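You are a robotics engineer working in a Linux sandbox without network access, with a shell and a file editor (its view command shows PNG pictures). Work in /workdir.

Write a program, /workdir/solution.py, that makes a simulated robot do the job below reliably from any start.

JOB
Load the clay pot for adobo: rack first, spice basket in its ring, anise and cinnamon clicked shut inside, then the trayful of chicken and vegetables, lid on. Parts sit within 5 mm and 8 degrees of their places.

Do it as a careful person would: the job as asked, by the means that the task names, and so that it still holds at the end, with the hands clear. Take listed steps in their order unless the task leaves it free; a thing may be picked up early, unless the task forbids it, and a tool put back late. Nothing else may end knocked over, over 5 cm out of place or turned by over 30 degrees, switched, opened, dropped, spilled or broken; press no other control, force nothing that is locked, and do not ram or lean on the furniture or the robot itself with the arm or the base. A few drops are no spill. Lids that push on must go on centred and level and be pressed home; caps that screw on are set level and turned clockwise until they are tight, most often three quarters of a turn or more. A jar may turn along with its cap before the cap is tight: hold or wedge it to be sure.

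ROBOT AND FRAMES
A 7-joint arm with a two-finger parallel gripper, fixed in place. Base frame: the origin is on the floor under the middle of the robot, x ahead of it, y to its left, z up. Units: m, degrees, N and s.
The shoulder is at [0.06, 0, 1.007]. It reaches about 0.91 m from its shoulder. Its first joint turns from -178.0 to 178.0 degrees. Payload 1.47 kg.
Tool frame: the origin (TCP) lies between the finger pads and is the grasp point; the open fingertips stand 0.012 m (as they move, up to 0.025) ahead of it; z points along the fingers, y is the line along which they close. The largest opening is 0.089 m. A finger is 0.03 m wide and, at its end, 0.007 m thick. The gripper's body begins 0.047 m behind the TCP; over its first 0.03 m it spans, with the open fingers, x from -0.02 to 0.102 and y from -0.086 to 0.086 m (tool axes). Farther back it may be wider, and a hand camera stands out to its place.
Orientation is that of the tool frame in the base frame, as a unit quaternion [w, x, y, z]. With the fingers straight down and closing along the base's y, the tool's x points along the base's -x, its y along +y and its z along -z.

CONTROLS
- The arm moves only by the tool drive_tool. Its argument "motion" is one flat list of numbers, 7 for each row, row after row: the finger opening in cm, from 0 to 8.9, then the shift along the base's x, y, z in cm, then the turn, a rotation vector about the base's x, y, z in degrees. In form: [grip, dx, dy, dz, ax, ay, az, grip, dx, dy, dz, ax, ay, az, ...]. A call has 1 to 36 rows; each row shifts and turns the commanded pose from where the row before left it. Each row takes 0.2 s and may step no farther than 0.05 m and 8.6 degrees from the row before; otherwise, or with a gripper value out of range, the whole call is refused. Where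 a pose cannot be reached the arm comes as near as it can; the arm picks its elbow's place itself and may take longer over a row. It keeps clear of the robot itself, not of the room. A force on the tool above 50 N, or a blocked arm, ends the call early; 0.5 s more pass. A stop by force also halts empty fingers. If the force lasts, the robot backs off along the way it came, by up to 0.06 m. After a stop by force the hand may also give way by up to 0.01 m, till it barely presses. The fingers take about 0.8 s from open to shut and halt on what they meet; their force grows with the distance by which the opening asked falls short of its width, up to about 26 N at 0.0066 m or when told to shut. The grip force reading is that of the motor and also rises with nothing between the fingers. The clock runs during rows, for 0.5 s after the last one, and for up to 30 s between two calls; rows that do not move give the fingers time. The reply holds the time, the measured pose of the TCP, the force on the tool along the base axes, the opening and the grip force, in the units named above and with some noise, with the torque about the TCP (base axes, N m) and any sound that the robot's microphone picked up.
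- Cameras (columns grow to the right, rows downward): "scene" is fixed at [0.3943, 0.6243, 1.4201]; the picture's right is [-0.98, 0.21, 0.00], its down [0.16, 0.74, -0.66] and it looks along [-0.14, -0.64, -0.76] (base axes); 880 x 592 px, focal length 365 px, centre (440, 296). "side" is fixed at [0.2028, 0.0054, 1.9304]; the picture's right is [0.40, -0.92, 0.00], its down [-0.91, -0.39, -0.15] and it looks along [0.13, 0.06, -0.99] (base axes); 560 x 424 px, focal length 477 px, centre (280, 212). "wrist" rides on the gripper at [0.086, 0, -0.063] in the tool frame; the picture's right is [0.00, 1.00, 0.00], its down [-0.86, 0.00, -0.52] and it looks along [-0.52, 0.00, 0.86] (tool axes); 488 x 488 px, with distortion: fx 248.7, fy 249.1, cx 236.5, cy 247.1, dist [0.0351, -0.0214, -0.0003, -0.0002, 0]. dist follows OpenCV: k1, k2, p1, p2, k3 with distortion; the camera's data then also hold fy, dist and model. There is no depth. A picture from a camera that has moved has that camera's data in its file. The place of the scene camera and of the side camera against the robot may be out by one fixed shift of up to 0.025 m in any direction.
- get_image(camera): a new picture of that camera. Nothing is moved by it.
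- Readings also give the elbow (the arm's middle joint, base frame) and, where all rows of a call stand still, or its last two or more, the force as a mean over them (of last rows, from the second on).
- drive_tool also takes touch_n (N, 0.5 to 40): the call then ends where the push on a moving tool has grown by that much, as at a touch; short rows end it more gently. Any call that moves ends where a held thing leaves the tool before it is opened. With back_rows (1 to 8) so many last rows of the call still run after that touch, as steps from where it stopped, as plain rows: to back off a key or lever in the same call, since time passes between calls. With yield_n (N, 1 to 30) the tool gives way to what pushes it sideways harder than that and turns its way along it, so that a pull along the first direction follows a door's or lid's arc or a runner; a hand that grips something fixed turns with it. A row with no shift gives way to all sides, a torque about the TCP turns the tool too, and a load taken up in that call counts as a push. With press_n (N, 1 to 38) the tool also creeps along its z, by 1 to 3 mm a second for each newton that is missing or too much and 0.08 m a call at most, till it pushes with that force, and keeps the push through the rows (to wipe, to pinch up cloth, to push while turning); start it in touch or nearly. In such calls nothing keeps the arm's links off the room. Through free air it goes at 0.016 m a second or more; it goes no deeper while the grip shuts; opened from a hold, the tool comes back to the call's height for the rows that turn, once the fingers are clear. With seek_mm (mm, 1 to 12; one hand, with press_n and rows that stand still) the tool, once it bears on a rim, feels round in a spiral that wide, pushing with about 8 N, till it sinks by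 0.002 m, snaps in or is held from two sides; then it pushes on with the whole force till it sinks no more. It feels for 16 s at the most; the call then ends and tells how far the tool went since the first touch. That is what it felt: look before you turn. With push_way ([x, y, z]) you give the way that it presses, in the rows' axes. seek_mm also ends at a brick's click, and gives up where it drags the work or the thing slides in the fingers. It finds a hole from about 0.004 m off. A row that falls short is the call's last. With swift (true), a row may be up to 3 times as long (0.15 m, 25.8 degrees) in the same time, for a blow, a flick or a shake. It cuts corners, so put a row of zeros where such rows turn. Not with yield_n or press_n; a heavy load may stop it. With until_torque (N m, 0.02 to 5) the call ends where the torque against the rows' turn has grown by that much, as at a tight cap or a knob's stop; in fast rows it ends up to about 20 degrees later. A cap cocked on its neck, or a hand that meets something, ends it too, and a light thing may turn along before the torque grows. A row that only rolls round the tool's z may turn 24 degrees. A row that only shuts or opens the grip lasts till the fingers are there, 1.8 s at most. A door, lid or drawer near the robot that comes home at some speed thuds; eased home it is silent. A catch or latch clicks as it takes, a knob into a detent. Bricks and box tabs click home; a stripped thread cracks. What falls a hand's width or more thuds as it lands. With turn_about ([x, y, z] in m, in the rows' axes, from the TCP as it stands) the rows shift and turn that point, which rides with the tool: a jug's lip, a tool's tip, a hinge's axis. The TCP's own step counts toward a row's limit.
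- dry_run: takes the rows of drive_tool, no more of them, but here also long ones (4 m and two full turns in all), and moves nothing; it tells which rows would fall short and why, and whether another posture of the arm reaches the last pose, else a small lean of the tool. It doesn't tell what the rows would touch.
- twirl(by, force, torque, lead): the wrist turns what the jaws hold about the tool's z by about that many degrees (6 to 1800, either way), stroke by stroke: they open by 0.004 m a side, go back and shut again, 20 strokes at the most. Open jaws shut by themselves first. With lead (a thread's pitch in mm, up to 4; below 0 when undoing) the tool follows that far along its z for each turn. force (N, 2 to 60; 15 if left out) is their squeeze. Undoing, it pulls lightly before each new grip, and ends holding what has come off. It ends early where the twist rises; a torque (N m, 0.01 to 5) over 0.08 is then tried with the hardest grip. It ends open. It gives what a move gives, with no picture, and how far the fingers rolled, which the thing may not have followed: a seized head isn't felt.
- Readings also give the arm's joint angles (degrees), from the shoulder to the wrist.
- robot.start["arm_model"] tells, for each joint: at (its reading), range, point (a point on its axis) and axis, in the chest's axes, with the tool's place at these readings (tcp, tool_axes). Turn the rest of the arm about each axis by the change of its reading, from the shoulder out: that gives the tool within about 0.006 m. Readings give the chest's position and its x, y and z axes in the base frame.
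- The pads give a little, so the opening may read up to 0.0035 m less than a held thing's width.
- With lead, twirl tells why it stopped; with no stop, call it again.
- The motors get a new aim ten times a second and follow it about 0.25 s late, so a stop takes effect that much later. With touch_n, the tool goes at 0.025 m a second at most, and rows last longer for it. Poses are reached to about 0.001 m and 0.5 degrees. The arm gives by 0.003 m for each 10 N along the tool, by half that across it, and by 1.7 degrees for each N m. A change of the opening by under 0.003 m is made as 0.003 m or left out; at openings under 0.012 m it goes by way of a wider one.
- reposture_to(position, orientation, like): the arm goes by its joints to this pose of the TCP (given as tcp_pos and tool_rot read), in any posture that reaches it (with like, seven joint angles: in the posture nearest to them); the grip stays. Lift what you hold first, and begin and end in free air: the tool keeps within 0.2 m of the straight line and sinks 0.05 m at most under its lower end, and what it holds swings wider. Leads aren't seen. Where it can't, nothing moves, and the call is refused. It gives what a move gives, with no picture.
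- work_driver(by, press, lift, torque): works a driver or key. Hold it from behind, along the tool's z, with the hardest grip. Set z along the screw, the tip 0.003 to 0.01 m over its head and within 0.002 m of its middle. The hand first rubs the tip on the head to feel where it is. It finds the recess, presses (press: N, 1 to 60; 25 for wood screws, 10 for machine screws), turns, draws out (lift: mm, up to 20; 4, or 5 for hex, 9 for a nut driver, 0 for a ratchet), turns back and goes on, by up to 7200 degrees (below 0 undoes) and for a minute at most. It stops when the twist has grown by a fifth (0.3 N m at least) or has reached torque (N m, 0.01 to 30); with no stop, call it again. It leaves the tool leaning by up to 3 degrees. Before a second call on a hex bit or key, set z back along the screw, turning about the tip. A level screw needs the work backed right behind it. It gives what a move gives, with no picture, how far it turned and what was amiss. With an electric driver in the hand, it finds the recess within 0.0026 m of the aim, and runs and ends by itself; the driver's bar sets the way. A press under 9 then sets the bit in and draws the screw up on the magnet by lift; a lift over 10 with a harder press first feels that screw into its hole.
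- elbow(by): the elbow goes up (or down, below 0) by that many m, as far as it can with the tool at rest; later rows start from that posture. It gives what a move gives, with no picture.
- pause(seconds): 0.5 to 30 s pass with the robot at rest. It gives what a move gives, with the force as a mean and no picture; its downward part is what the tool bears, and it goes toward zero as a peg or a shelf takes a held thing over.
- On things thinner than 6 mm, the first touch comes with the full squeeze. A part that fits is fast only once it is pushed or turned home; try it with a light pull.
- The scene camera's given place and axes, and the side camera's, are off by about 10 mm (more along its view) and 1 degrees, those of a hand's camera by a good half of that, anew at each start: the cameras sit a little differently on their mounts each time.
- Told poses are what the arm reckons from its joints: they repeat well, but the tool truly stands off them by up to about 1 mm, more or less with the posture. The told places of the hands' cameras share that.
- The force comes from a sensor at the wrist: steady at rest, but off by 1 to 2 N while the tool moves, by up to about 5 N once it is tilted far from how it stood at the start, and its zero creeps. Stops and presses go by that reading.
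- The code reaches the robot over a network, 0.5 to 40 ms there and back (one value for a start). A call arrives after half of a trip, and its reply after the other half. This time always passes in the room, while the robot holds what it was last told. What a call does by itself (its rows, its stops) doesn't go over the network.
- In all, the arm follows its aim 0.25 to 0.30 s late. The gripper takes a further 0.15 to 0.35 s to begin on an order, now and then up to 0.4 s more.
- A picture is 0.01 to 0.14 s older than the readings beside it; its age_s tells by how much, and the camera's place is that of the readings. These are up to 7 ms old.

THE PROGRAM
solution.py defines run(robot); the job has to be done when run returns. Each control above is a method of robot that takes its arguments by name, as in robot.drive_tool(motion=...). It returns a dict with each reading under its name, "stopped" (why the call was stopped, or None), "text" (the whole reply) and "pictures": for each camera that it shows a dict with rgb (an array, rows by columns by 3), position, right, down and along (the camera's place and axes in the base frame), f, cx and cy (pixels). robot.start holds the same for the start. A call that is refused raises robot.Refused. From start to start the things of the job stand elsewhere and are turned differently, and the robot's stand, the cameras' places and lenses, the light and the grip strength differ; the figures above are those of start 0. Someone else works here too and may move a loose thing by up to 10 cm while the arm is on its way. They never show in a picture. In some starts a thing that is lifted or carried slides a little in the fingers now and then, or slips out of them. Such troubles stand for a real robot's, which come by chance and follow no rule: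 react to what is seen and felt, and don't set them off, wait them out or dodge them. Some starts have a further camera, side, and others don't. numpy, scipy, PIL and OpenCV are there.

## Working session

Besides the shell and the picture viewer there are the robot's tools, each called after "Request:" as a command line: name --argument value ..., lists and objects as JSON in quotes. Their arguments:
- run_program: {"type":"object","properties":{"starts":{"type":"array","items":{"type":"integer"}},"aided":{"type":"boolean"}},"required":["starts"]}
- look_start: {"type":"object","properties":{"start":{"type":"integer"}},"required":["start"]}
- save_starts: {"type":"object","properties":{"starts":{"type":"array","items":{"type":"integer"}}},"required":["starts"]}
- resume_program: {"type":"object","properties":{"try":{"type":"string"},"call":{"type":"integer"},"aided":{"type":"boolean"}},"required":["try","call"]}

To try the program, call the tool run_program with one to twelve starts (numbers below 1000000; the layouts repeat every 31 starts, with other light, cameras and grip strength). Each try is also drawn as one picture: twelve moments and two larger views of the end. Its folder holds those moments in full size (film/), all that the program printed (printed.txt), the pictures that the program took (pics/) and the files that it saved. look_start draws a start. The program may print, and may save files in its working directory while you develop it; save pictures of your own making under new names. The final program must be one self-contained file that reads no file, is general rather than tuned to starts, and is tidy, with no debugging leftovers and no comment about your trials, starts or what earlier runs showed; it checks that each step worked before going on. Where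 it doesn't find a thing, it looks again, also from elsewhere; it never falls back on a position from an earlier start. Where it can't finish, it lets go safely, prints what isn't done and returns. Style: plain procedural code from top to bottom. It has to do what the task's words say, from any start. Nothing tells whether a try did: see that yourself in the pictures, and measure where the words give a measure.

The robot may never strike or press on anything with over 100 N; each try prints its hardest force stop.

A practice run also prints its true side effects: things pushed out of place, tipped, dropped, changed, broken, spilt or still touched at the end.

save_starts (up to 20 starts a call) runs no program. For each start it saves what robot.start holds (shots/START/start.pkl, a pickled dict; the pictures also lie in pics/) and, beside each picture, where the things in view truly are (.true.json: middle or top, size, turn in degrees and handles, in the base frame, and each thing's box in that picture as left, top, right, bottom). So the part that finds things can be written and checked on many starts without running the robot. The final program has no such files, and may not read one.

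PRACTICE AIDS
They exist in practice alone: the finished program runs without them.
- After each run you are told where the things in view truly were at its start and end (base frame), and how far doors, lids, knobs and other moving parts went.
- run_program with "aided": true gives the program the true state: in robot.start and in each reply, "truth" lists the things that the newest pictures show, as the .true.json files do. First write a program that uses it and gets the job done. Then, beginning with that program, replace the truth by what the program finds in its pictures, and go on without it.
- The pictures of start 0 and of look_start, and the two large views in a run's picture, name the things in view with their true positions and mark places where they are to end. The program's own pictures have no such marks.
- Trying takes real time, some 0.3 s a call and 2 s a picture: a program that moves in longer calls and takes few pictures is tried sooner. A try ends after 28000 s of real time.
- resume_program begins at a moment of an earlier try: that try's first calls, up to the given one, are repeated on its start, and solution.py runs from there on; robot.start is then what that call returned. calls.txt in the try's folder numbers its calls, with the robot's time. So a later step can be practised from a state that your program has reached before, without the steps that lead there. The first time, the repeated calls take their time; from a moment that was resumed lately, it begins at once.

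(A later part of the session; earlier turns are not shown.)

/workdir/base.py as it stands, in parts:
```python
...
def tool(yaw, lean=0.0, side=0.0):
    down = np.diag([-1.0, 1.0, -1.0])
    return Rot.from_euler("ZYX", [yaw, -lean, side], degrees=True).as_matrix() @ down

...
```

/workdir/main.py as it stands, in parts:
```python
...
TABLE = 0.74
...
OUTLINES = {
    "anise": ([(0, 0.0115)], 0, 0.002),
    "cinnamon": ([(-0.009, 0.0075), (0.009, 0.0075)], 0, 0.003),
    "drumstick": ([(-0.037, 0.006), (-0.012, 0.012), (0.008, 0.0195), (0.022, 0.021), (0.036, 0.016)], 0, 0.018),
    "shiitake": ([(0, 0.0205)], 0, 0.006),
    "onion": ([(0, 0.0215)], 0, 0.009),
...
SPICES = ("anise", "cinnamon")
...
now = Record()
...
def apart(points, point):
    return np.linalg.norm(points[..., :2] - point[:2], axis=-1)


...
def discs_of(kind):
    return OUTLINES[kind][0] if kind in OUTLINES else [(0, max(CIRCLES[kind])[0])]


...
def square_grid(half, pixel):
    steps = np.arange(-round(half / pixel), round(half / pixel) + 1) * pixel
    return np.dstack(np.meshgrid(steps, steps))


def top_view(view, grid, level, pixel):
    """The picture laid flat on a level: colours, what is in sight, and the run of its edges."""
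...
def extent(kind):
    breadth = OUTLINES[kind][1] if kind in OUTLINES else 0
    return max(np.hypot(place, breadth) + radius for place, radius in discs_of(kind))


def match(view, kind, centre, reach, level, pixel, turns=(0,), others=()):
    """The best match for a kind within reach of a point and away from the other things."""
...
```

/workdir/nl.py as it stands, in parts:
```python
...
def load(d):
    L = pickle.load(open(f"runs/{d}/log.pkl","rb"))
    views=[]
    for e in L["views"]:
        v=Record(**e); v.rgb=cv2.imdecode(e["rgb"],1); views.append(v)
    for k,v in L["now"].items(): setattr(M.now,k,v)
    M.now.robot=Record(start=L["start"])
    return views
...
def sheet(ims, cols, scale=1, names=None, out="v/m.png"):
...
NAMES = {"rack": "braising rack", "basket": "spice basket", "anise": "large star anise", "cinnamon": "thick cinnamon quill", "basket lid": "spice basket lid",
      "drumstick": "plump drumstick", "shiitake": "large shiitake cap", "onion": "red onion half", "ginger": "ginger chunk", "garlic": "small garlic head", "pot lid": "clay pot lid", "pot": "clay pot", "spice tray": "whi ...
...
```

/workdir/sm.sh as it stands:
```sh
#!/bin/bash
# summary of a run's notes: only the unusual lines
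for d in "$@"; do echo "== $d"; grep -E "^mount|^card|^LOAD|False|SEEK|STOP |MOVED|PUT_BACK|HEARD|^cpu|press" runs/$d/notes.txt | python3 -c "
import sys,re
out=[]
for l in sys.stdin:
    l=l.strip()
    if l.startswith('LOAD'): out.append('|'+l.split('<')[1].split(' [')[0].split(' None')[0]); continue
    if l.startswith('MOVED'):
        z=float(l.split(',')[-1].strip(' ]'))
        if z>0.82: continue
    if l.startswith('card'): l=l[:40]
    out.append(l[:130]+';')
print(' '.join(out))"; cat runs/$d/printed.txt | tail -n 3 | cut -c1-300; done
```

```bash
cd /workdir && ./sm.sh 013_start{9,8,10,11}; grep -A14 "IS_IN_PLACE <onion" runs/013_start9/notes.txt | grep -v " move" | cut -c1-150;  grep -A18 "IS_IN_PLACE <anise" runs/013_start8/notes.txt | grep -v " move" | cut -c1-150
```

```text
== 013_start9
mount [-5.3  3.5  1.8 -0.3  0.5  0.4] True err [-0.6  0.7] dz 0 tilt 0; card True [ 0.5446 -0.1367] 1.5 [175.367; |rack |basket |anise |cinnamon |basket lid HEARD snap; press (18,) {} t: 249.0 foot 0.0444 []; |drumstick |drumstick |shiitake |shiitake |onion STOP stopped in row 20: the held thing left the tool; the commanded pose is now the measured one; => put_in False; MOVED red onion half [0.454, 0.272, 0.756] [0.392, -0.106, 0.767]; SEEK <onion [ 0.3872 -0.0893]>; cpu 39;
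Stopped: the onion was not found. Not done: onion, ginger, garlic, pot lid
== 013_start8
mount [ 4.3 -0.5  2.5 -0.2  0.2 -0.1] True err [ 0.8 -1.1] dz 0 tilt 0; card True [ 0.5475 -0.0895] 1.0 [137.576; |rack |basket |anise => is_in_place False; SEEK <anise [ 0.4    -0.0975]>; cpu 20;
Stopped: the anise was not found. Not done: anise, cinnamon, basket lid, drumstick, drumstick, shiitake, shiitake, onion, ginger, garlic, pot lid
== 013_start10
mount [-1.8 -2.1 -1.8  0.1  0.4  0.2] True err [-0.1  0.6] dz 0 tilt 0; card True [0.5188 0.3278] 45.5 [186.2651; |rack MOVED braising rack [0.875, 0.104, 0.753] [0.908, 0.019, 0.753]; => approach False; |basket |anise |cinnamon |basket lid HEARD snap; press (18,) {} t: 249.9 foot 0.0455 []; |drumstick |drumstick |shiitake |shiitake |onion |ginger |garlic |pot lid cpu 41;
== 013_start11
mount [-1.6  1.9  3.1 -0.5  0.6 -0.5] True err [ 0.2 -0.7] dz 0 tilt 0; card True [ 0.5498 -0.0332] 1.0 [168.180; |rack |basket |anise |cinnamon |basket lid HEARD snap; press (18,) {} t: 262.3 foot 0.0443 []; |drumstick |drumstick |shiitake |shiitake |onion |ginger |garlic |pot lid cpu 42;
 IS_IN_PLACE <anise [ 0.4    -0.0975]>
  find view23 0.12 <pot [ 0.3987 -0.099 ] s0.76> err [0.7 0. ] dz 0 tilt 0
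  spot [ 0.4    -0.0981] err [ 0.  -0.1] dz -8 tilt 0
  find view23 0.012 <anise [ 0.3989 -0.0986] s0.16> err [-1.1 -0.6] dz 0 tilt 0
  => grip 0.089 0.0888
  find view24 0.12 <pot [ 0.3986 -0.0999] s0.83> err [ 0.6 -0.9] dz 0 tilt 0
  spot [ 0.3995 -0.0982] err [-0.5 -0.2] dz -8 tilt 0
  find view24 0.012 <anise [ 0.4009 -0.0979] s0.10> err [0.9 0.1] dz 0 tilt 0
  find view25 0.12 <pot [ 0.3988 -0.1006] s0.80> err [ 0.8 -1.6] dz 0 tilt 0
  spot [ 0.4   -0.099] err [-0. -1.] dz -8 tilt 0
  find view25 0.012 <anise [ 0.3954 -0.0981] s0.17> err [-4.6 -0.1] dz 0 tilt 0
 => is_in_place False
```

```bash
cd /workdir && for s in 8 10 11; do echo == $s; sed -n '/^LOAD <rack/,/^LOAD <anise/p' runs/013_start$s/notes.txt | grep -E "find.*(rack|pot|basket )|HELD|in_hand|spot|seat|SEAT|touch_n" | grep -v "0.16 <" | cut -c1-150; done; sed -n '/^LOAD <onion/,$p' runs/013_start9/notes.txt | cut -c1-170 | head -32
```

```text
== 8
  find view8 0.012 <rack [ 0.647  -0.5259] s0.81> err [-0.  -1.9] dz 0 tilt 0
  find view9 0.012 <rack [ 0.6471 -0.5259] s0.80> err [ 0.1 -1.9] dz 0 tilt 0
  move [ 0.6454 -0.5244  0.7732] {'step': 0.004, 'touch_n': 4} off [-0.   0.2 -0.7] F [0.0, 0.1, -0.1] w 0.0888 [-41  70  -2  45   3  47  -1] 54.3 
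  view10 HELD off [-0.  0. -4.] tilt 0
  spot [ 0.3988 -0.1001] err [ 0.8 -1.1] dz 0 tilt 0
  in_hand True [-4.5  0.9 32.7] err [ 1.9 -4.4] dz 4 tilt 0
  move [ 0.3964 -0.0946  0.8025] -56.45 18 {'touch_n': 5} off [-0.6  0.3  0.4] F [0.1, 0.2, -2.3] w 0.0631 [-43 -10  29 163 -31  14  73] 71.9 
  view11 HELD off [-5. -1. -5.] tilt 0
  spot [ 0.3988 -0.1001] err [ 0.8 -1.1] dz 0 tilt 0
  in_hand True [-8.7  0.7 34.5] err [ 0.7 -1.7] dz 2 tilt 0
  SEAT <rack [ 0.6471 -0.5259]> [ 0.3988 -0.1001] 0.008
   move [ 0.3981 -0.0977  0.7775] -56.45 18 {'step': 0.002, 'touch_n': 4} off [0.7 0.4 7.4] F [0.3, 0.2, -1.5] w 0.0631 [-49  -4  32 160 -45  13  83] 
  => seat True foot 0.0094
  find view12 0.12 <pot [ 0.3989 -0.0997] s0.78> err [ 0.9 -0.7] dz 0 tilt 0
  spot [ 0.3989 -0.0997] err [ 0.9 -0.7] dz 0 tilt 0
  find view12 0.012 <rack [ 0.3995 -0.0981] s0.87> err [ 0.5 -0.1] dz 0 tilt 0
  find view14 0.012 <basket [0.6067 0.2077] s0.87> err [ 0.7 -0.3] dz 0 tilt 0
  find view15 0.012 <basket [0.6067 0.2077] s0.89> err [ 0.7 -0.3] dz 0 tilt 0
  move [0.6067 0.2077 0.7872] {'step': 0.004, 'touch_n': 4} off [ 0.1  0.3 -0.3] F [0.0, -0.2, 0.0] w 0.074 [ 23  35  -3 100   2  46 -22] 101.0 
  view16 HELD off [-0.  0.  0.] tilt 0
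  find view16 0.12 <pot [ 0.3988 -0.0992] s0.72> err [ 0.8 -0.2] dz 0 tilt 0
  spot [ 0.3997 -0.0978] err [0.7 0.2] dz -8 tilt 0
  in_hand True [-0.3 -0.  43. ] err [0.2 0.5] dz -0 tilt 0
  move [ 0.3999 -0.0977  0.824 ] 43.88 0 {'touch_n': 5} off [ 0.5 -0.8  0.2] F [0.2, 0.0, -0.4] w 0.0556 [ 12  -8 -29 152  -7  36 -55] 117.4 
  view17 HELD off [-0.  0.  1.] tilt 0
  spot [ 0.4002 -0.098 ] err [1.2 0. ] dz -8 tilt 0
  in_hand True [-1.  -0.3 43. ] err [-0.4 -0. ] dz -1 tilt 0
  SEAT <basket [0.6067 0.2077]> [ 0.4002 -0.098 ] 0.015
   move [ 0.4011 -0.0975  0.792 ] 43.88 0 {'step': 0.002, 'touch_n': 4} off [0.  0.5 5.7] F [0.1, -0.2, 0.7] w 0.0556 [ 13  -3 -29 152  -3  30 -58] 12
  => seat True foot 0.0147
  find view18 0.12 <pot [ 0.3991 -0.0991] s0.83> err [ 1.1 -0.1] dz 0 tilt 0
  spot [ 0.4    -0.0982] err [ 0.  -0.2] dz -8 tilt 0
  find view18 0.012 <basket [ 0.4018 -0.0969] s0.82> err [1.8 0.1] dz 0 tilt 0
== 10
  find view8 0.012 <rack [0.8753 0.1045] s0.82> err [0.3 0.5] dz 0 tilt 0
  find view9 0.012 <rack [0.902  0.0934] s0.15> err [-6.  74.4] dz 0 tilt 0
  find view9 0.12 <rack [0.9061 0.024 ] s0.86> err [-1.9  5. ] dz 0 tilt 0
  find view10 0.012 <rack [0.908  0.0202] s0.84> err [0.  1.2] dz 0 tilt 0
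  find view11 0.012 <rack [0.9083 0.0207] s0.80> err [0.3 1.7] dz 0 tilt 0
  move [0.9056 0.0202 0.7746] {'step': 0.004, 'touch_n': 4} off [ 0.2 -0.1 -0.3] F [0.5, -0.7, 0.3] w 0.0887 [ -1  81   4  33   6  31 -18] 58.8 
  view12 HELD off [-1. -0. -1.] tilt 0
  spot [0.4119 0.2276] err [-0.1  0.6] dz 0 tilt 0
  in_hand True [-18.4  -0.8  29.1] err [0.5 0.7] dz 1 tilt 0
  move [0.4098 0.2266 0.8044] 2.886 36 {'touch_n': 5} off [-0.5  0.3  0.1] F [0.3, -0.7, -2.2] w 0.0641 [  62    3  -29  149 -103   17  129] 77.5 
  view13 HELD off [-1.  1. -0.] tilt 0
  spot [0.4119 0.2276] err [-0.1  0.6] dz 0 tilt 0
  in_hand True [-18.7  -0.2  28.9] err [0.2 0.2] dz 0 tilt 0
  SEAT <rack [0.9083 0.0207]> [0.4119 0.2276] 0.008
   move [0.4101 0.2273 0.7764] 2.886 36 {'step': 0.002, 'touch_n': 4} off [0.8 0.4 6.1] F [0.1, -0.8, -1.0] w 0.0641 [  62    8  -28  147 -111   15  1
  => seat True foot 0.0081
  find view14 0.12 <pot [0.4116 0.2275] s0.78> err [-0.4  0.5] dz 0 tilt 0
  spot [0.4116 0.2275] err [-0.4  0.5] dz 0 tilt 0
  find view14 0.012 <rack [0.4125 0.2283] s0.91> err [-0.5  0.3] dz 0 tilt 0
  find view16 0.012 <basket [0.3476 0.6052] s0.91> err [0.6 1.2] dz 0 tilt 0
  find view17 0.012 <basket [0.3474 0.6051] s0.87> err [0.4 1.1] dz 0 tilt 0
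  move [0.3474 0.6051 0.7872] {'step': 0.004, 'touch_n': 4} off [-0.4  0.4  0.4] F [-0.1, -0.6, 0.2] w 0.0737 [ 65  52  -1  69   1  59 -11] 107.4 
  view18 HELD off [-1. -0.  0.] tilt 0
  find view18 0.12 <pot [0.4123 0.2272] s0.75> err [0.3 0.2] dz 0 tilt 0
  spot [0.413  0.2288] err [0.  0.8] dz -8 tilt 0
  in_hand True [ 0.1  0.4 43.7] err [0.9 0.7] dz -0 tilt 0
  move [0.4126 0.2289 0.8247] 72.93 0 {'touch_n': 5} off [ 0.  -0.1  1. ] F [0.0, -1.0, -0.1] w 0.0557 [ 46   4 -13 138   1  37 -41] 123.8 
  view19 HELD off [-1. -0. -0.] tilt 1
  spot [0.4131 0.2296] err [0.1 1.6] dz -8 tilt 0
  in_hand True [ 0.3  0.4 43.7] err [0.3 1. ] dz 0 tilt 1
  SEAT <basket [0.3474 0.6051]> [0.4131 0.2296] 0.015
   move [0.4127 0.2294 0.7927] 72.93 0 {'step': 0.002, 'touch_n': 4} off [0.6 0.1 6. ] F [0.2, -1.0, 0.2] w 0.0557 [ 46   8 -12 139   3  33 -42] 129.1
  => seat True foot 0.0150
  find view20 0.12 <pot [0.4124 0.2278] s0.89> err [0.4 0.8] dz 0 tilt 0
  spot [0.4131 0.2286] err [0.1 0.6] dz -8 tilt 0
  find view20 0.012 <basket [0.4142 0.23  ] s0.78> err [1.2 2. ] dz 0 tilt 0
== 11
  find view8 0.012 <rack [ 0.6446 -0.4243] s0.83> err [ 0.6 -1.3] dz 0 tilt 0
  find view9 0.012 <rack [ 0.6449 -0.4241] s0.82> err [ 0.9 -1.1] dz 0 tilt 0
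  move [ 0.6448 -0.4241  0.7702] {'step': 0.004, 'touch_n': 4} off [ 0.4 -0.5  0.3] F [0.0, 0.2, 0.1] w 0.0887 [-36  66   1  48  -1  63   0] 52.9 
  view10 HELD off [-2. -0. -4.] tilt 0
  spot [ 0.4052 -0.0417] err [ 0.2 -0.7] dz 0 tilt 0
  in_hand True [-4.3 -0.1 36.4] err [-0.4  0.1] dz -2 tilt 0
  move [ 0.407  -0.0432  0.8066] -36.88 3 {'touch_n': 5} off [0.4 0.  0.1] F [0.1, 0.1, -1.8] w 0.0641 [-29  -7  23 155   2  28  29] 70.8 
  view11 HELD off [ 1. -0.  2.] tilt 0
  spot [ 0.4052 -0.0417] err [ 0.2 -0.7] dz 0 tilt 0
  in_hand True [-4.1 -0.3 36.4] err [-0.2  0.3] dz -2 tilt 0
  SEAT <rack [ 0.6449 -0.4241]> [ 0.4052 -0.0417] 0.008
   move [ 0.4067 -0.0432  0.7786] -36.88 3 {'step': 0.002, 'touch_n': 4} off [-0.  -0.7  4.2] F [0.0, 0.2, -1.9] w 0.0641 [-29  -2  23 156  -2  23  33
  => seat True foot 0.0062
  find view12 0.12 <pot [ 0.4058 -0.0415] s0.76> err [ 0.8 -0.5] dz 0 tilt 0
  spot [ 0.4058 -0.0415] err [ 0.8 -0.5] dz 0 tilt 0
  find view12 0.012 <rack [ 0.4061 -0.0423] s0.85> err [0.1 0.7] dz 0 tilt 0
  find view14 0.012 <basket [0.6192 0.2558] s0.88> err [ 0.2 -0.2] dz 0 tilt 0
  find view15 0.012 <basket [0.6192 0.2565] s0.91> err [0.2 0.5] dz 0 tilt 0
  move [0.6192 0.2565 0.7872] {'step': 0.004, 'touch_n': 4} off [ 0.6 -0.3  0.1] F [-0.1, 0.2, 0.3] w 0.0737 [ 26  40  -2  91   2  49 -31] 100.9 
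  view16 HELD off [-0. -0. -0.] tilt 0
  find view16 0.12 <pot [ 0.4058 -0.0415] s0.67> err [ 0.8 -0.5] dz 0 tilt 0
  spot [ 0.4063 -0.0428] err [0.3 0.2] dz -8 tilt 0
  in_hand True [ 0.9 -0.4 43.5] err [0.8 1.5] dz 0 tilt 0
  move [ 0.4061 -0.0437  0.8245] 53.03 0 {'touch_n': 5} off [ 0.1 -0.4  0.2] F [0.1, 0.1, -0.2] w 0.0557 [ 12  -9 -20 152  -5  36 -57] 117.3 
  view17 HELD off [-2.  1. -0.] tilt 0
  spot [ 0.4062 -0.0427] err [0.2 0.3] dz -8 tilt 0
  in_hand True [ 0.  -0.2 43.5] err [0.  1.1] dz 0 tilt 0
  SEAT <basket [0.6192 0.2565]> [ 0.4062 -0.0427] 0.015
   move [ 0.4064 -0.0429  0.7925] 53.03 0 {'step': 0.002, 'touch_n': 4} off [ 0.5 -0.2  5.9] F [-0.2, 0.3, -0.1] w 0.0557 [ 13  -4 -20 153  -3  30 -58
  => seat True foot 0.0149
  find view18 0.12 <pot [ 0.4057 -0.0413] s0.83> err [ 0.7 -0.3] dz 0 tilt 0
  spot [ 0.4061 -0.0435] err [ 0.1 -0.5] dz -8 tilt 0
  find view18 0.012 <basket [ 0.4077 -0.0431] s0.78> err [0.7 0.9] dz 0 tilt 0
LOAD <onion [0.4511 0.2694]>
 APPROACH <onion [0.4511 0.2694]> ()
  => plan_grasp <onion [0.4511 0.2694]> () ([0.4511 0.2694 0.7688],34.56,0)
  move [ 0.355  -0.2667  0.92  ]  off [-0.2  0.4  0.8] F [-0.2, 0.3, 0.4] w 0.046 [ 21 -21 -60 135 -22  58 -99] 436.9 
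  move [0.4199 0.0094 0.96  ] 1.5 0  off [ 0.2 -0.6  0.1] F [0.0, 0.3, 0.6] w 0.046 [  2 -21   0 139   0  62   0] 440.7 
  move [0.434 0.269 0.92 ] 34.56 0  off [-0.3  0.9 -0.1] F [-0.2, 0.2, 0.4] w 0.046 [ 32   1   4 124   0  55   2] 444.9 
  => grip 0.064 0.0639
  move [0.4511 0.2694 0.8688] 34.56 0  off [-0.1 -0.3  0.3] F [-0.5, 0.5, 0.8] w 0.0639 [ 31   8   3 124   0  48   0] 448.6 
  find view55 0.012 <onion [0.4548 0.2726] s0.66> err [0.8 0.6] dz 0 tilt 0
  move [0.4548 0.2726 0.8088] {'step': 0.03} off [0.  0.1 0. ] F [-0.3, 0.3, 0.6] w 0.0639 [ 31  16   3 126  -1  39   1] 450.2 
  find view56 0.012 <onion [0.4534 0.272 ] s0.56> err [-0.6 -0. ] dz 0 tilt 0
  move [0.4534 0.272  0.7688] {'step': 0.004, 'touch_n': 4} off [ 0.3 -0.3  0.7] F [-0.2, 0.3, 0.6] w 0.0639 [ 35  20   0 127   0  32   0] 453.4 
 => approach True
 => grip 0.043 0.046
 => close_on <onion [0.4534 0.272 ]> True
 PUT_IN <onion [0.4534 0.272 ]>
  => plan_release <onion [0.4534 0.272 ]> (-95.4,0.02)
  move [0.4538 0.2719 0.8686] 34.56 0  off [ 0.1 -0.6 -0.7] F [-0.2, 0.1, 0.4] w 0.046 [ 34   9   1 123   0  48   0] 458.7 
  move [0.4341 0.2707 0.8679] 34.56 0  off [-0.   0.3  0.4] F [-0.3, 0.0, 0.3] w 0.046 [ 35   6   1 127  -1  47   2] 459.8 
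  STOP stopped in row 20: the held thing left the tool; the commanded pose is now the measured one
  move [ 0.3869 -0.0903  0.8686] -95.4 0  off [ 0.2  0.7 -0.3] F [-0.2, 0.2, 0.6] w 0.0416 [ -2 -17 -14 152  -6  45  84] 464.1 STOPPED
  => grip 0.073 0.0729
  move [ 0.3871 -0.0896  0.89  ]  off [-0.5  0.1  0. ] F [-0.3, 0.2, 0.5] w 0.0729 [ -2 -20 -13 150  -6  49  84] 467.6 
 => put_in False
 move [ 0.3866 -0.0895  0.9   ]  off [ 0.4 -0.3  0.2] F [0.0, 0.3, 0.3] w 0.0729 [ -2 -21 -13 149  -6  52  85] 468.8 
 move [ 0.387  -0.0898  0.92  ]  off [-0.3  0.2  0.1] F [-0.1, 0.2, 0.6] w 0.0729 [ -2 -23 -12 147  -6  56  85] 470.0 
 move [ 0.3608 -0.1363  0.9932] -24.37 18  off [0.1 0.1 0.1] F [-0.6, 0.5, 0.6] w 0.0729 [-24 -44   0 155  -1  52   0] 473.5 
 => grip 0.089 0.0888
 move [ 0.3608 -0.1363  0.9932] -24.37 18  off [-0.   0.1  0.1] F [-0.5, 0.6, 0.6] w 0.0888 [-24 -44  -1 155   0  51   0] 476.8 
 MOVED red onion half [0.454, 0.272, 0.756] [0.392, -0.106, 0.767]
 find view57 0.12 <pot [ 0.407  -0.1585] s0.83> err [-1.   0.5] dz 0 tilt 0
 SEEK <onion [ 0.3872 -0.0893]>
```

```bash
cd /workdir && cat > sh.py <<'EOF'
from nl import *
# usage: sh.py cols scale run:n,n run:n ...
ims=[];names=[]
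for a in sys.argv[3:]:
    r,ns=a.split(':'); V=load(r)
    for n in ns.split(','):
        v=V[int(n)]; ims.append(v.rgb); names.append(f"{r[4:]} {v.n} {v.tag.split()[0] if v.tag else ''}")
sheet(ims,int(sys.argv[1]),float(sys.argv[2]),names)
EOF
grep -n "find view.*garlic" runs/013_start11/notes.txt | tail -1; grep -n "find view.*garlic" runs/013_start10/notes.txt | tail -1; grep -m3 -A3 "SEEK <onion" runs/013_start9/notes.txt | cut -c1-100
```

```text
553:  find view71 0.03 <garlic [ 0.4096 -0.1134] s0.42> err [ 0.6 -0.4] dz 0 tilt 0
549:  find view71 0.03 <garlic [0.4653 0.1797] s0.48> err [1.3 0.7] dz 0 tilt 0
 SEEK <onion [ 0.3872 -0.0893]>
  move [ 0.3533 -0.0801  0.9294] -15.27 12  off [ 0.3 -0.3 -0.2] F [-0.4, 0.5, 0.6] w 0.0888 [-17 -4
  find view58 0.06 <onion [ 0.3891 -0.1062] s0.05> err [-2.9 -0.2] dz 5 tilt 170
  find view58 0.19 <onion [ 0.396  -0.1767] s0.11> err [  4.  -70.7] dz 5 tilt 170
```

```bash
cd /workdir && python3 sh.py 4 0.85 013_start9:57,58 013_start11:71,66 013_start10:71 013_start8:23,24,25
```

```text
(no output)
```

View /workdir/v/m.png

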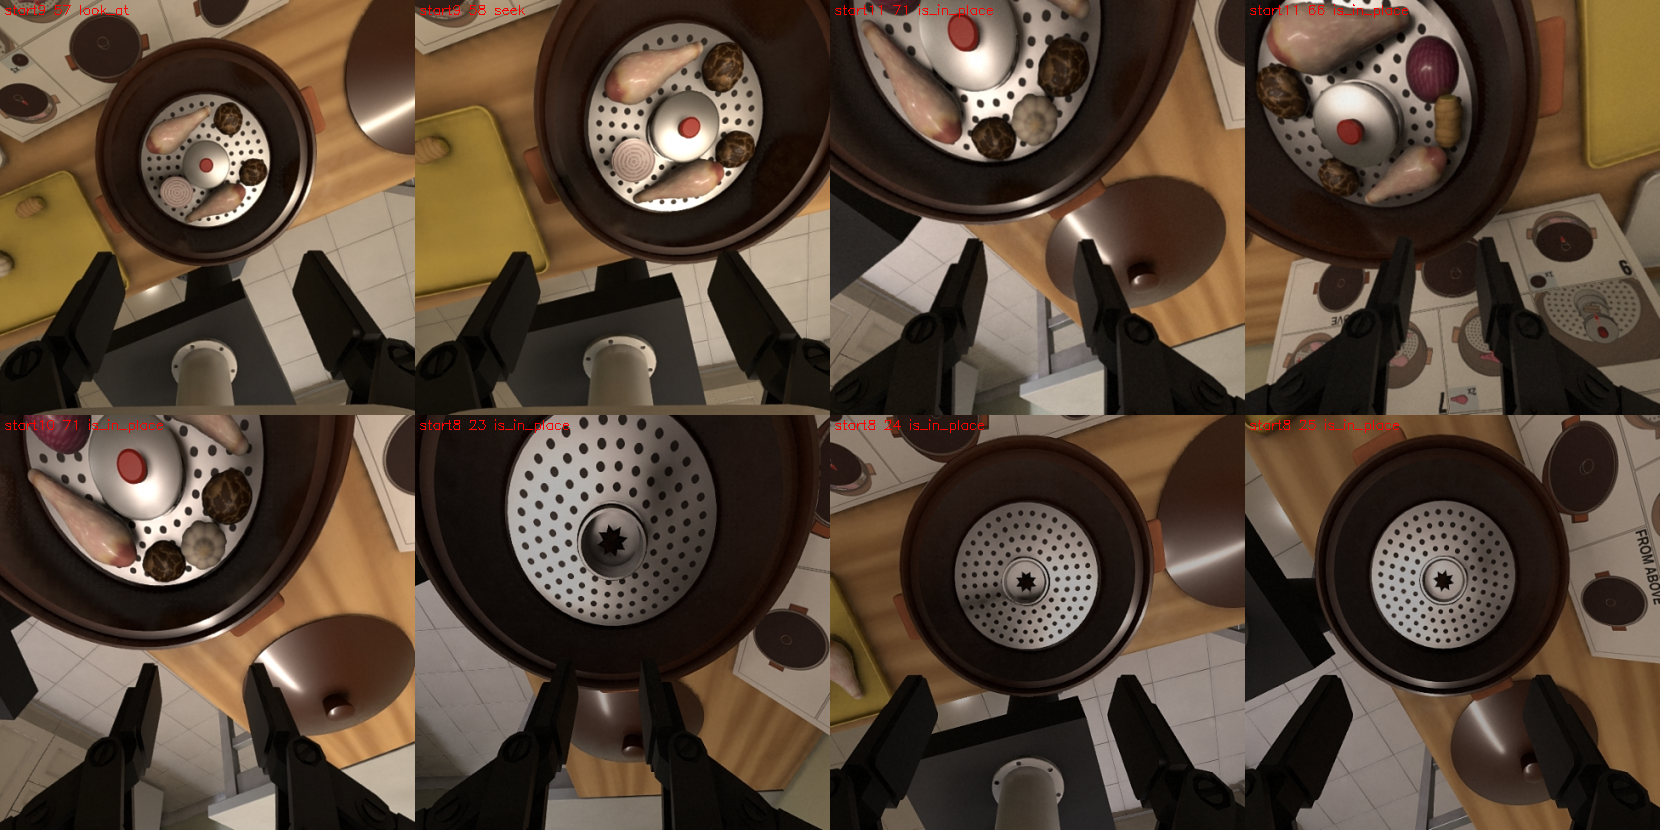

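```bash
cd /workdir && cat > a7.py <<'EOF'
from nl import *
for r in sys.argv[1:]:
    V=load(r)
    for v in V:
        if v.held in('rack','pot lid','basket','basket lid'):
            T=[t for t in v.truth if t['name']==NAMES[v.held]]
            if not T: continue
            t=T[0]; foot=v.tcp+v.tool@v.in_hand; px=0.0005 if M.extent(v.held)<0.06 else 0.001
            out=[]
            for s in np.arange(-0.004,0.0081,0.002):
                f=M.match(v,v.held,foot,0.02,t['foot_top_z'][0]-M.TABLE-s,px); out.append('%.2f/%.0f'%(f.score,1e3*np.linalg.norm(f.at-t['centre'][:2])))
            print(r[4:],v.n,v.held,'sagged %.0f'%(1e3*(foot[2]-t['foot_top_z'][0])),'tilt',t['tilt'],' '.join(out))
EOF
python3 a7.py 013_start8 013_start10 013_start11
```

```text
start8 10 rack sagged 4 tilt 0 0.73/4 0.77/2 0.80/0 0.62/0 0.46/4 0.45/8 0.42/6
start8 11 rack sagged 5 tilt 0 0.67/2 0.82/2 0.80/1 0.57/0 0.44/4 0.40/7 0.45/6
start8 16 basket sagged -0 tilt 0 0.71/8 0.77/3 0.86/1 0.79/2 0.67/6 0.55/9 0.49/14
start8 17 basket sagged -1 tilt 0 0.83/8 0.86/5 0.88/1 0.82/2 0.71/6 0.63/9 0.54/13
start10 12 rack sagged 1 tilt 0 0.75/2 0.73/1 0.76/1 0.67/1 0.57/5 0.57/6 0.54/6
start10 13 rack sagged 0 tilt 0 0.69/2 0.70/1 0.73/0 0.73/1 0.62/2 0.59/5 0.58/6
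start10 18 basket sagged -0 tilt 0 0.67/7 0.74/3 0.80/1 0.82/1 0.68/4 0.61/8 0.49/12
start10 19 basket sagged 0 tilt 1 0.80/8 0.83/5 0.85/1 0.83/2 0.70/4 0.63/8 0.53/12
start10 33 basket lid sagged 1 tilt 0 0.43/5 0.50/2 0.56/0 0.53/2 0.46/4 0.44/6 0.39/9
start10 34 basket lid sagged -0 tilt 0 0.38/6 0.45/3 0.52/1 0.53/1 0.47/3 0.45/5 0.43/8
start10 74 pot lid sagged 1 tilt 0 0.46/4 0.71/0 0.75/1 0.41/3 0.36/6 0.33/8 0.31/9
start10 75 pot lid sagged 1 tilt 0 0.47/6 0.72/2 0.78/1 0.42/2 0.36/5 0.35/7 0.32/8
start11 10 rack sagged 4 tilt 0 0.62/10 0.63/5 0.78/2 0.76/0 0.47/2 0.42/13 0.42/12
start11 11 rack sagged -2 tilt 0 0.59/5 0.57/4 0.80/2 0.74/0 0.51/3 0.37/5 0.37/10
start11 16 basket sagged 0 tilt 0 0.78/8 0.81/3 0.91/1 0.84/1 0.73/5 0.62/8 0.52/12
start11 17 basket sagged 0 tilt 0 0.85/7 0.86/4 0.90/1 0.78/2 0.69/6 0.58/9 0.51/13
start11 33 basket lid sagged -0 tilt 0 0.42/5 0.48/3 0.53/1 0.55/1 0.46/3 0.41/6 0.37/8
start11 34 basket lid sagged -0 tilt 0 0.40/6 0.44/3 0.51/1 0.52/1 0.44/3 0.42/6 0.39/8
start11 74 pot lid sagged -0 tilt 0 0.43/6 0.48/6 0.74/2 0.70/1 0.42/6 0.37/8 0.34/10
start11 75 pot lid sagged 1 tilt 0 0.47/8 0.61/3 0.80/1 0.50/3 0.39/6 0.37/8 0.33/10
```

```bash
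cd /workdir && cat > a8.py <<'EOF'
from nl import *
from main import *
kind=sys.argv[1]; rad=float(sys.argv[2])
for r in sys.argv[3:]:
    V=load(r) if False else __import__('nl').load(r)
    for v in V[8:]:
        for t in v.truth:
            if t['name']!=NAMES[kind] or v.held: continue
            c=np.array(t['centre']); 
            if np.linalg.norm(c[:2]-v.position[:2])>0.13 or (kind in SPICES and any(x['kind']=='basket lid' and x['done'] for x in v.things)): continue
            lev=t['foot_top_z'][0]-TABLE; px=0.001
            grid=c[:2]+square_grid(0.06,px)
            image,seen,edges=top_view(v,grid,lev+OUTLINES[kind][2],px)
            m=apart(grid,c)<rad
            if not seen[m].all(): continue
            logs = np.log(cv2.GaussianBlur(image, (0, 0), 1.2) * 200 / now.white + 2)
            green = logs[..., 1]
            around = cv2.medianBlur(np.uint8(40 * np.where(seen, green, np.median(green))), 2 * round(0.04 / px) + 1) / 40
            tones = np.dstack([logs[..., 0] - green, logs[..., 2] - green, green - around])
            f=match(v,kind,c,0.012,lev,px,np.arange(0,360,10) if len(discs_of(kind))>1 else (0,))
            print(r[4:],v.n,'lev %.3f'%lev,'tilt',t['tilt'],image[m].mean(0).round(),tones[m].mean(0).round(2),tones[m].std(0).round(2),'s%.2f'%f.score)
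EOF
python3 a8.py anise 0.007 013_start8 013_start10 013_start11 | awk 'NR%2==0' | head -30; python3 a8.py onion 0.017 013_start9 | tail -5
```

```text
start8 19 lev 0.004 tilt 0 [20.  9.  4.] [ 0.59 -0.63 -1.95] [0.13 0.13 0.19] s0.35
start8 23 lev 0.019 tilt 0 [11.  5.  3.] [ 0.5  -0.31 -2.43] [0.14 0.11 0.12] s0.16
start8 25 lev 0.019 tilt 0 [20. 11.  6.] [ 0.43 -0.36 -2.32] [0.09 0.1  0.19] s0.17
start8 27 lev 0.019 tilt 0 [9. 4. 3.] [ 0.47 -0.3  -2.65] [0.15 0.12 0.16] s0.15
start8 29 lev 0.019 tilt 0 [11.  5.  3.] [ 0.48 -0.34 -2.6 ] [0.17 0.11 0.14] s0.16
start10 21 lev 0.004 tilt 0 [31. 16.  7.] [ 0.47 -0.59 -1.74] [0.09 0.1  0.11] s0.43
start10 25 lev 0.019 tilt 0 [23. 12.  7.] [ 0.44 -0.42 -1.79] [0.11 0.1  0.13] s0.32
start10 35 lev 0.019 tilt 0 [75. 45. 39.] [ 0.49 -0.06 -1.  ] [0.41 0.08 0.5 ] s0.14
start11 19 lev 0.004 tilt 0 [26. 14.  5.] [ 0.49 -0.65 -1.74] [0.12 0.11 0.14] s0.42
start11 23 lev 0.019 tilt 0 [17.  8.  4.] [ 0.49 -0.42 -2.34] [0.16 0.13 0.18] s0.16
start11 25 lev 0.019 tilt 0 [26. 14.  8.] [ 0.38 -0.35 -2.13] [0.12 0.14 0.26] s0.20
start11 35 lev 0.019 tilt 0 [116.  77.  69.] [ 0.39  0.   -0.63] [0.32 0.05 0.52] s0.13
start9 56 lev 0.004 tilt 0 [59. 31. 30.] [ 0.54  0.13 -0.75] [0.13 0.09 0.31] s0.56
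start9 57 lev 0.010 tilt 170 [153. 126. 110.] [0.07 0.05 0.29] [0.01 0.   0.1 ] s0.05
start9 58 lev 0.010 tilt 170 [190. 160. 140.] [0.05 0.06 0.09] [0.01 0.01 0.07] s0.05
start9 59 lev 0.010 tilt 170 [183. 155. 137.] [0.04 0.06 0.15] [0.01 0.   0.09] s0.04
start9 60 lev 0.010 tilt 170 [103.  84.  72.] [0.08 0.04 0.02] [0.01 0.01 0.09] s0.06
```

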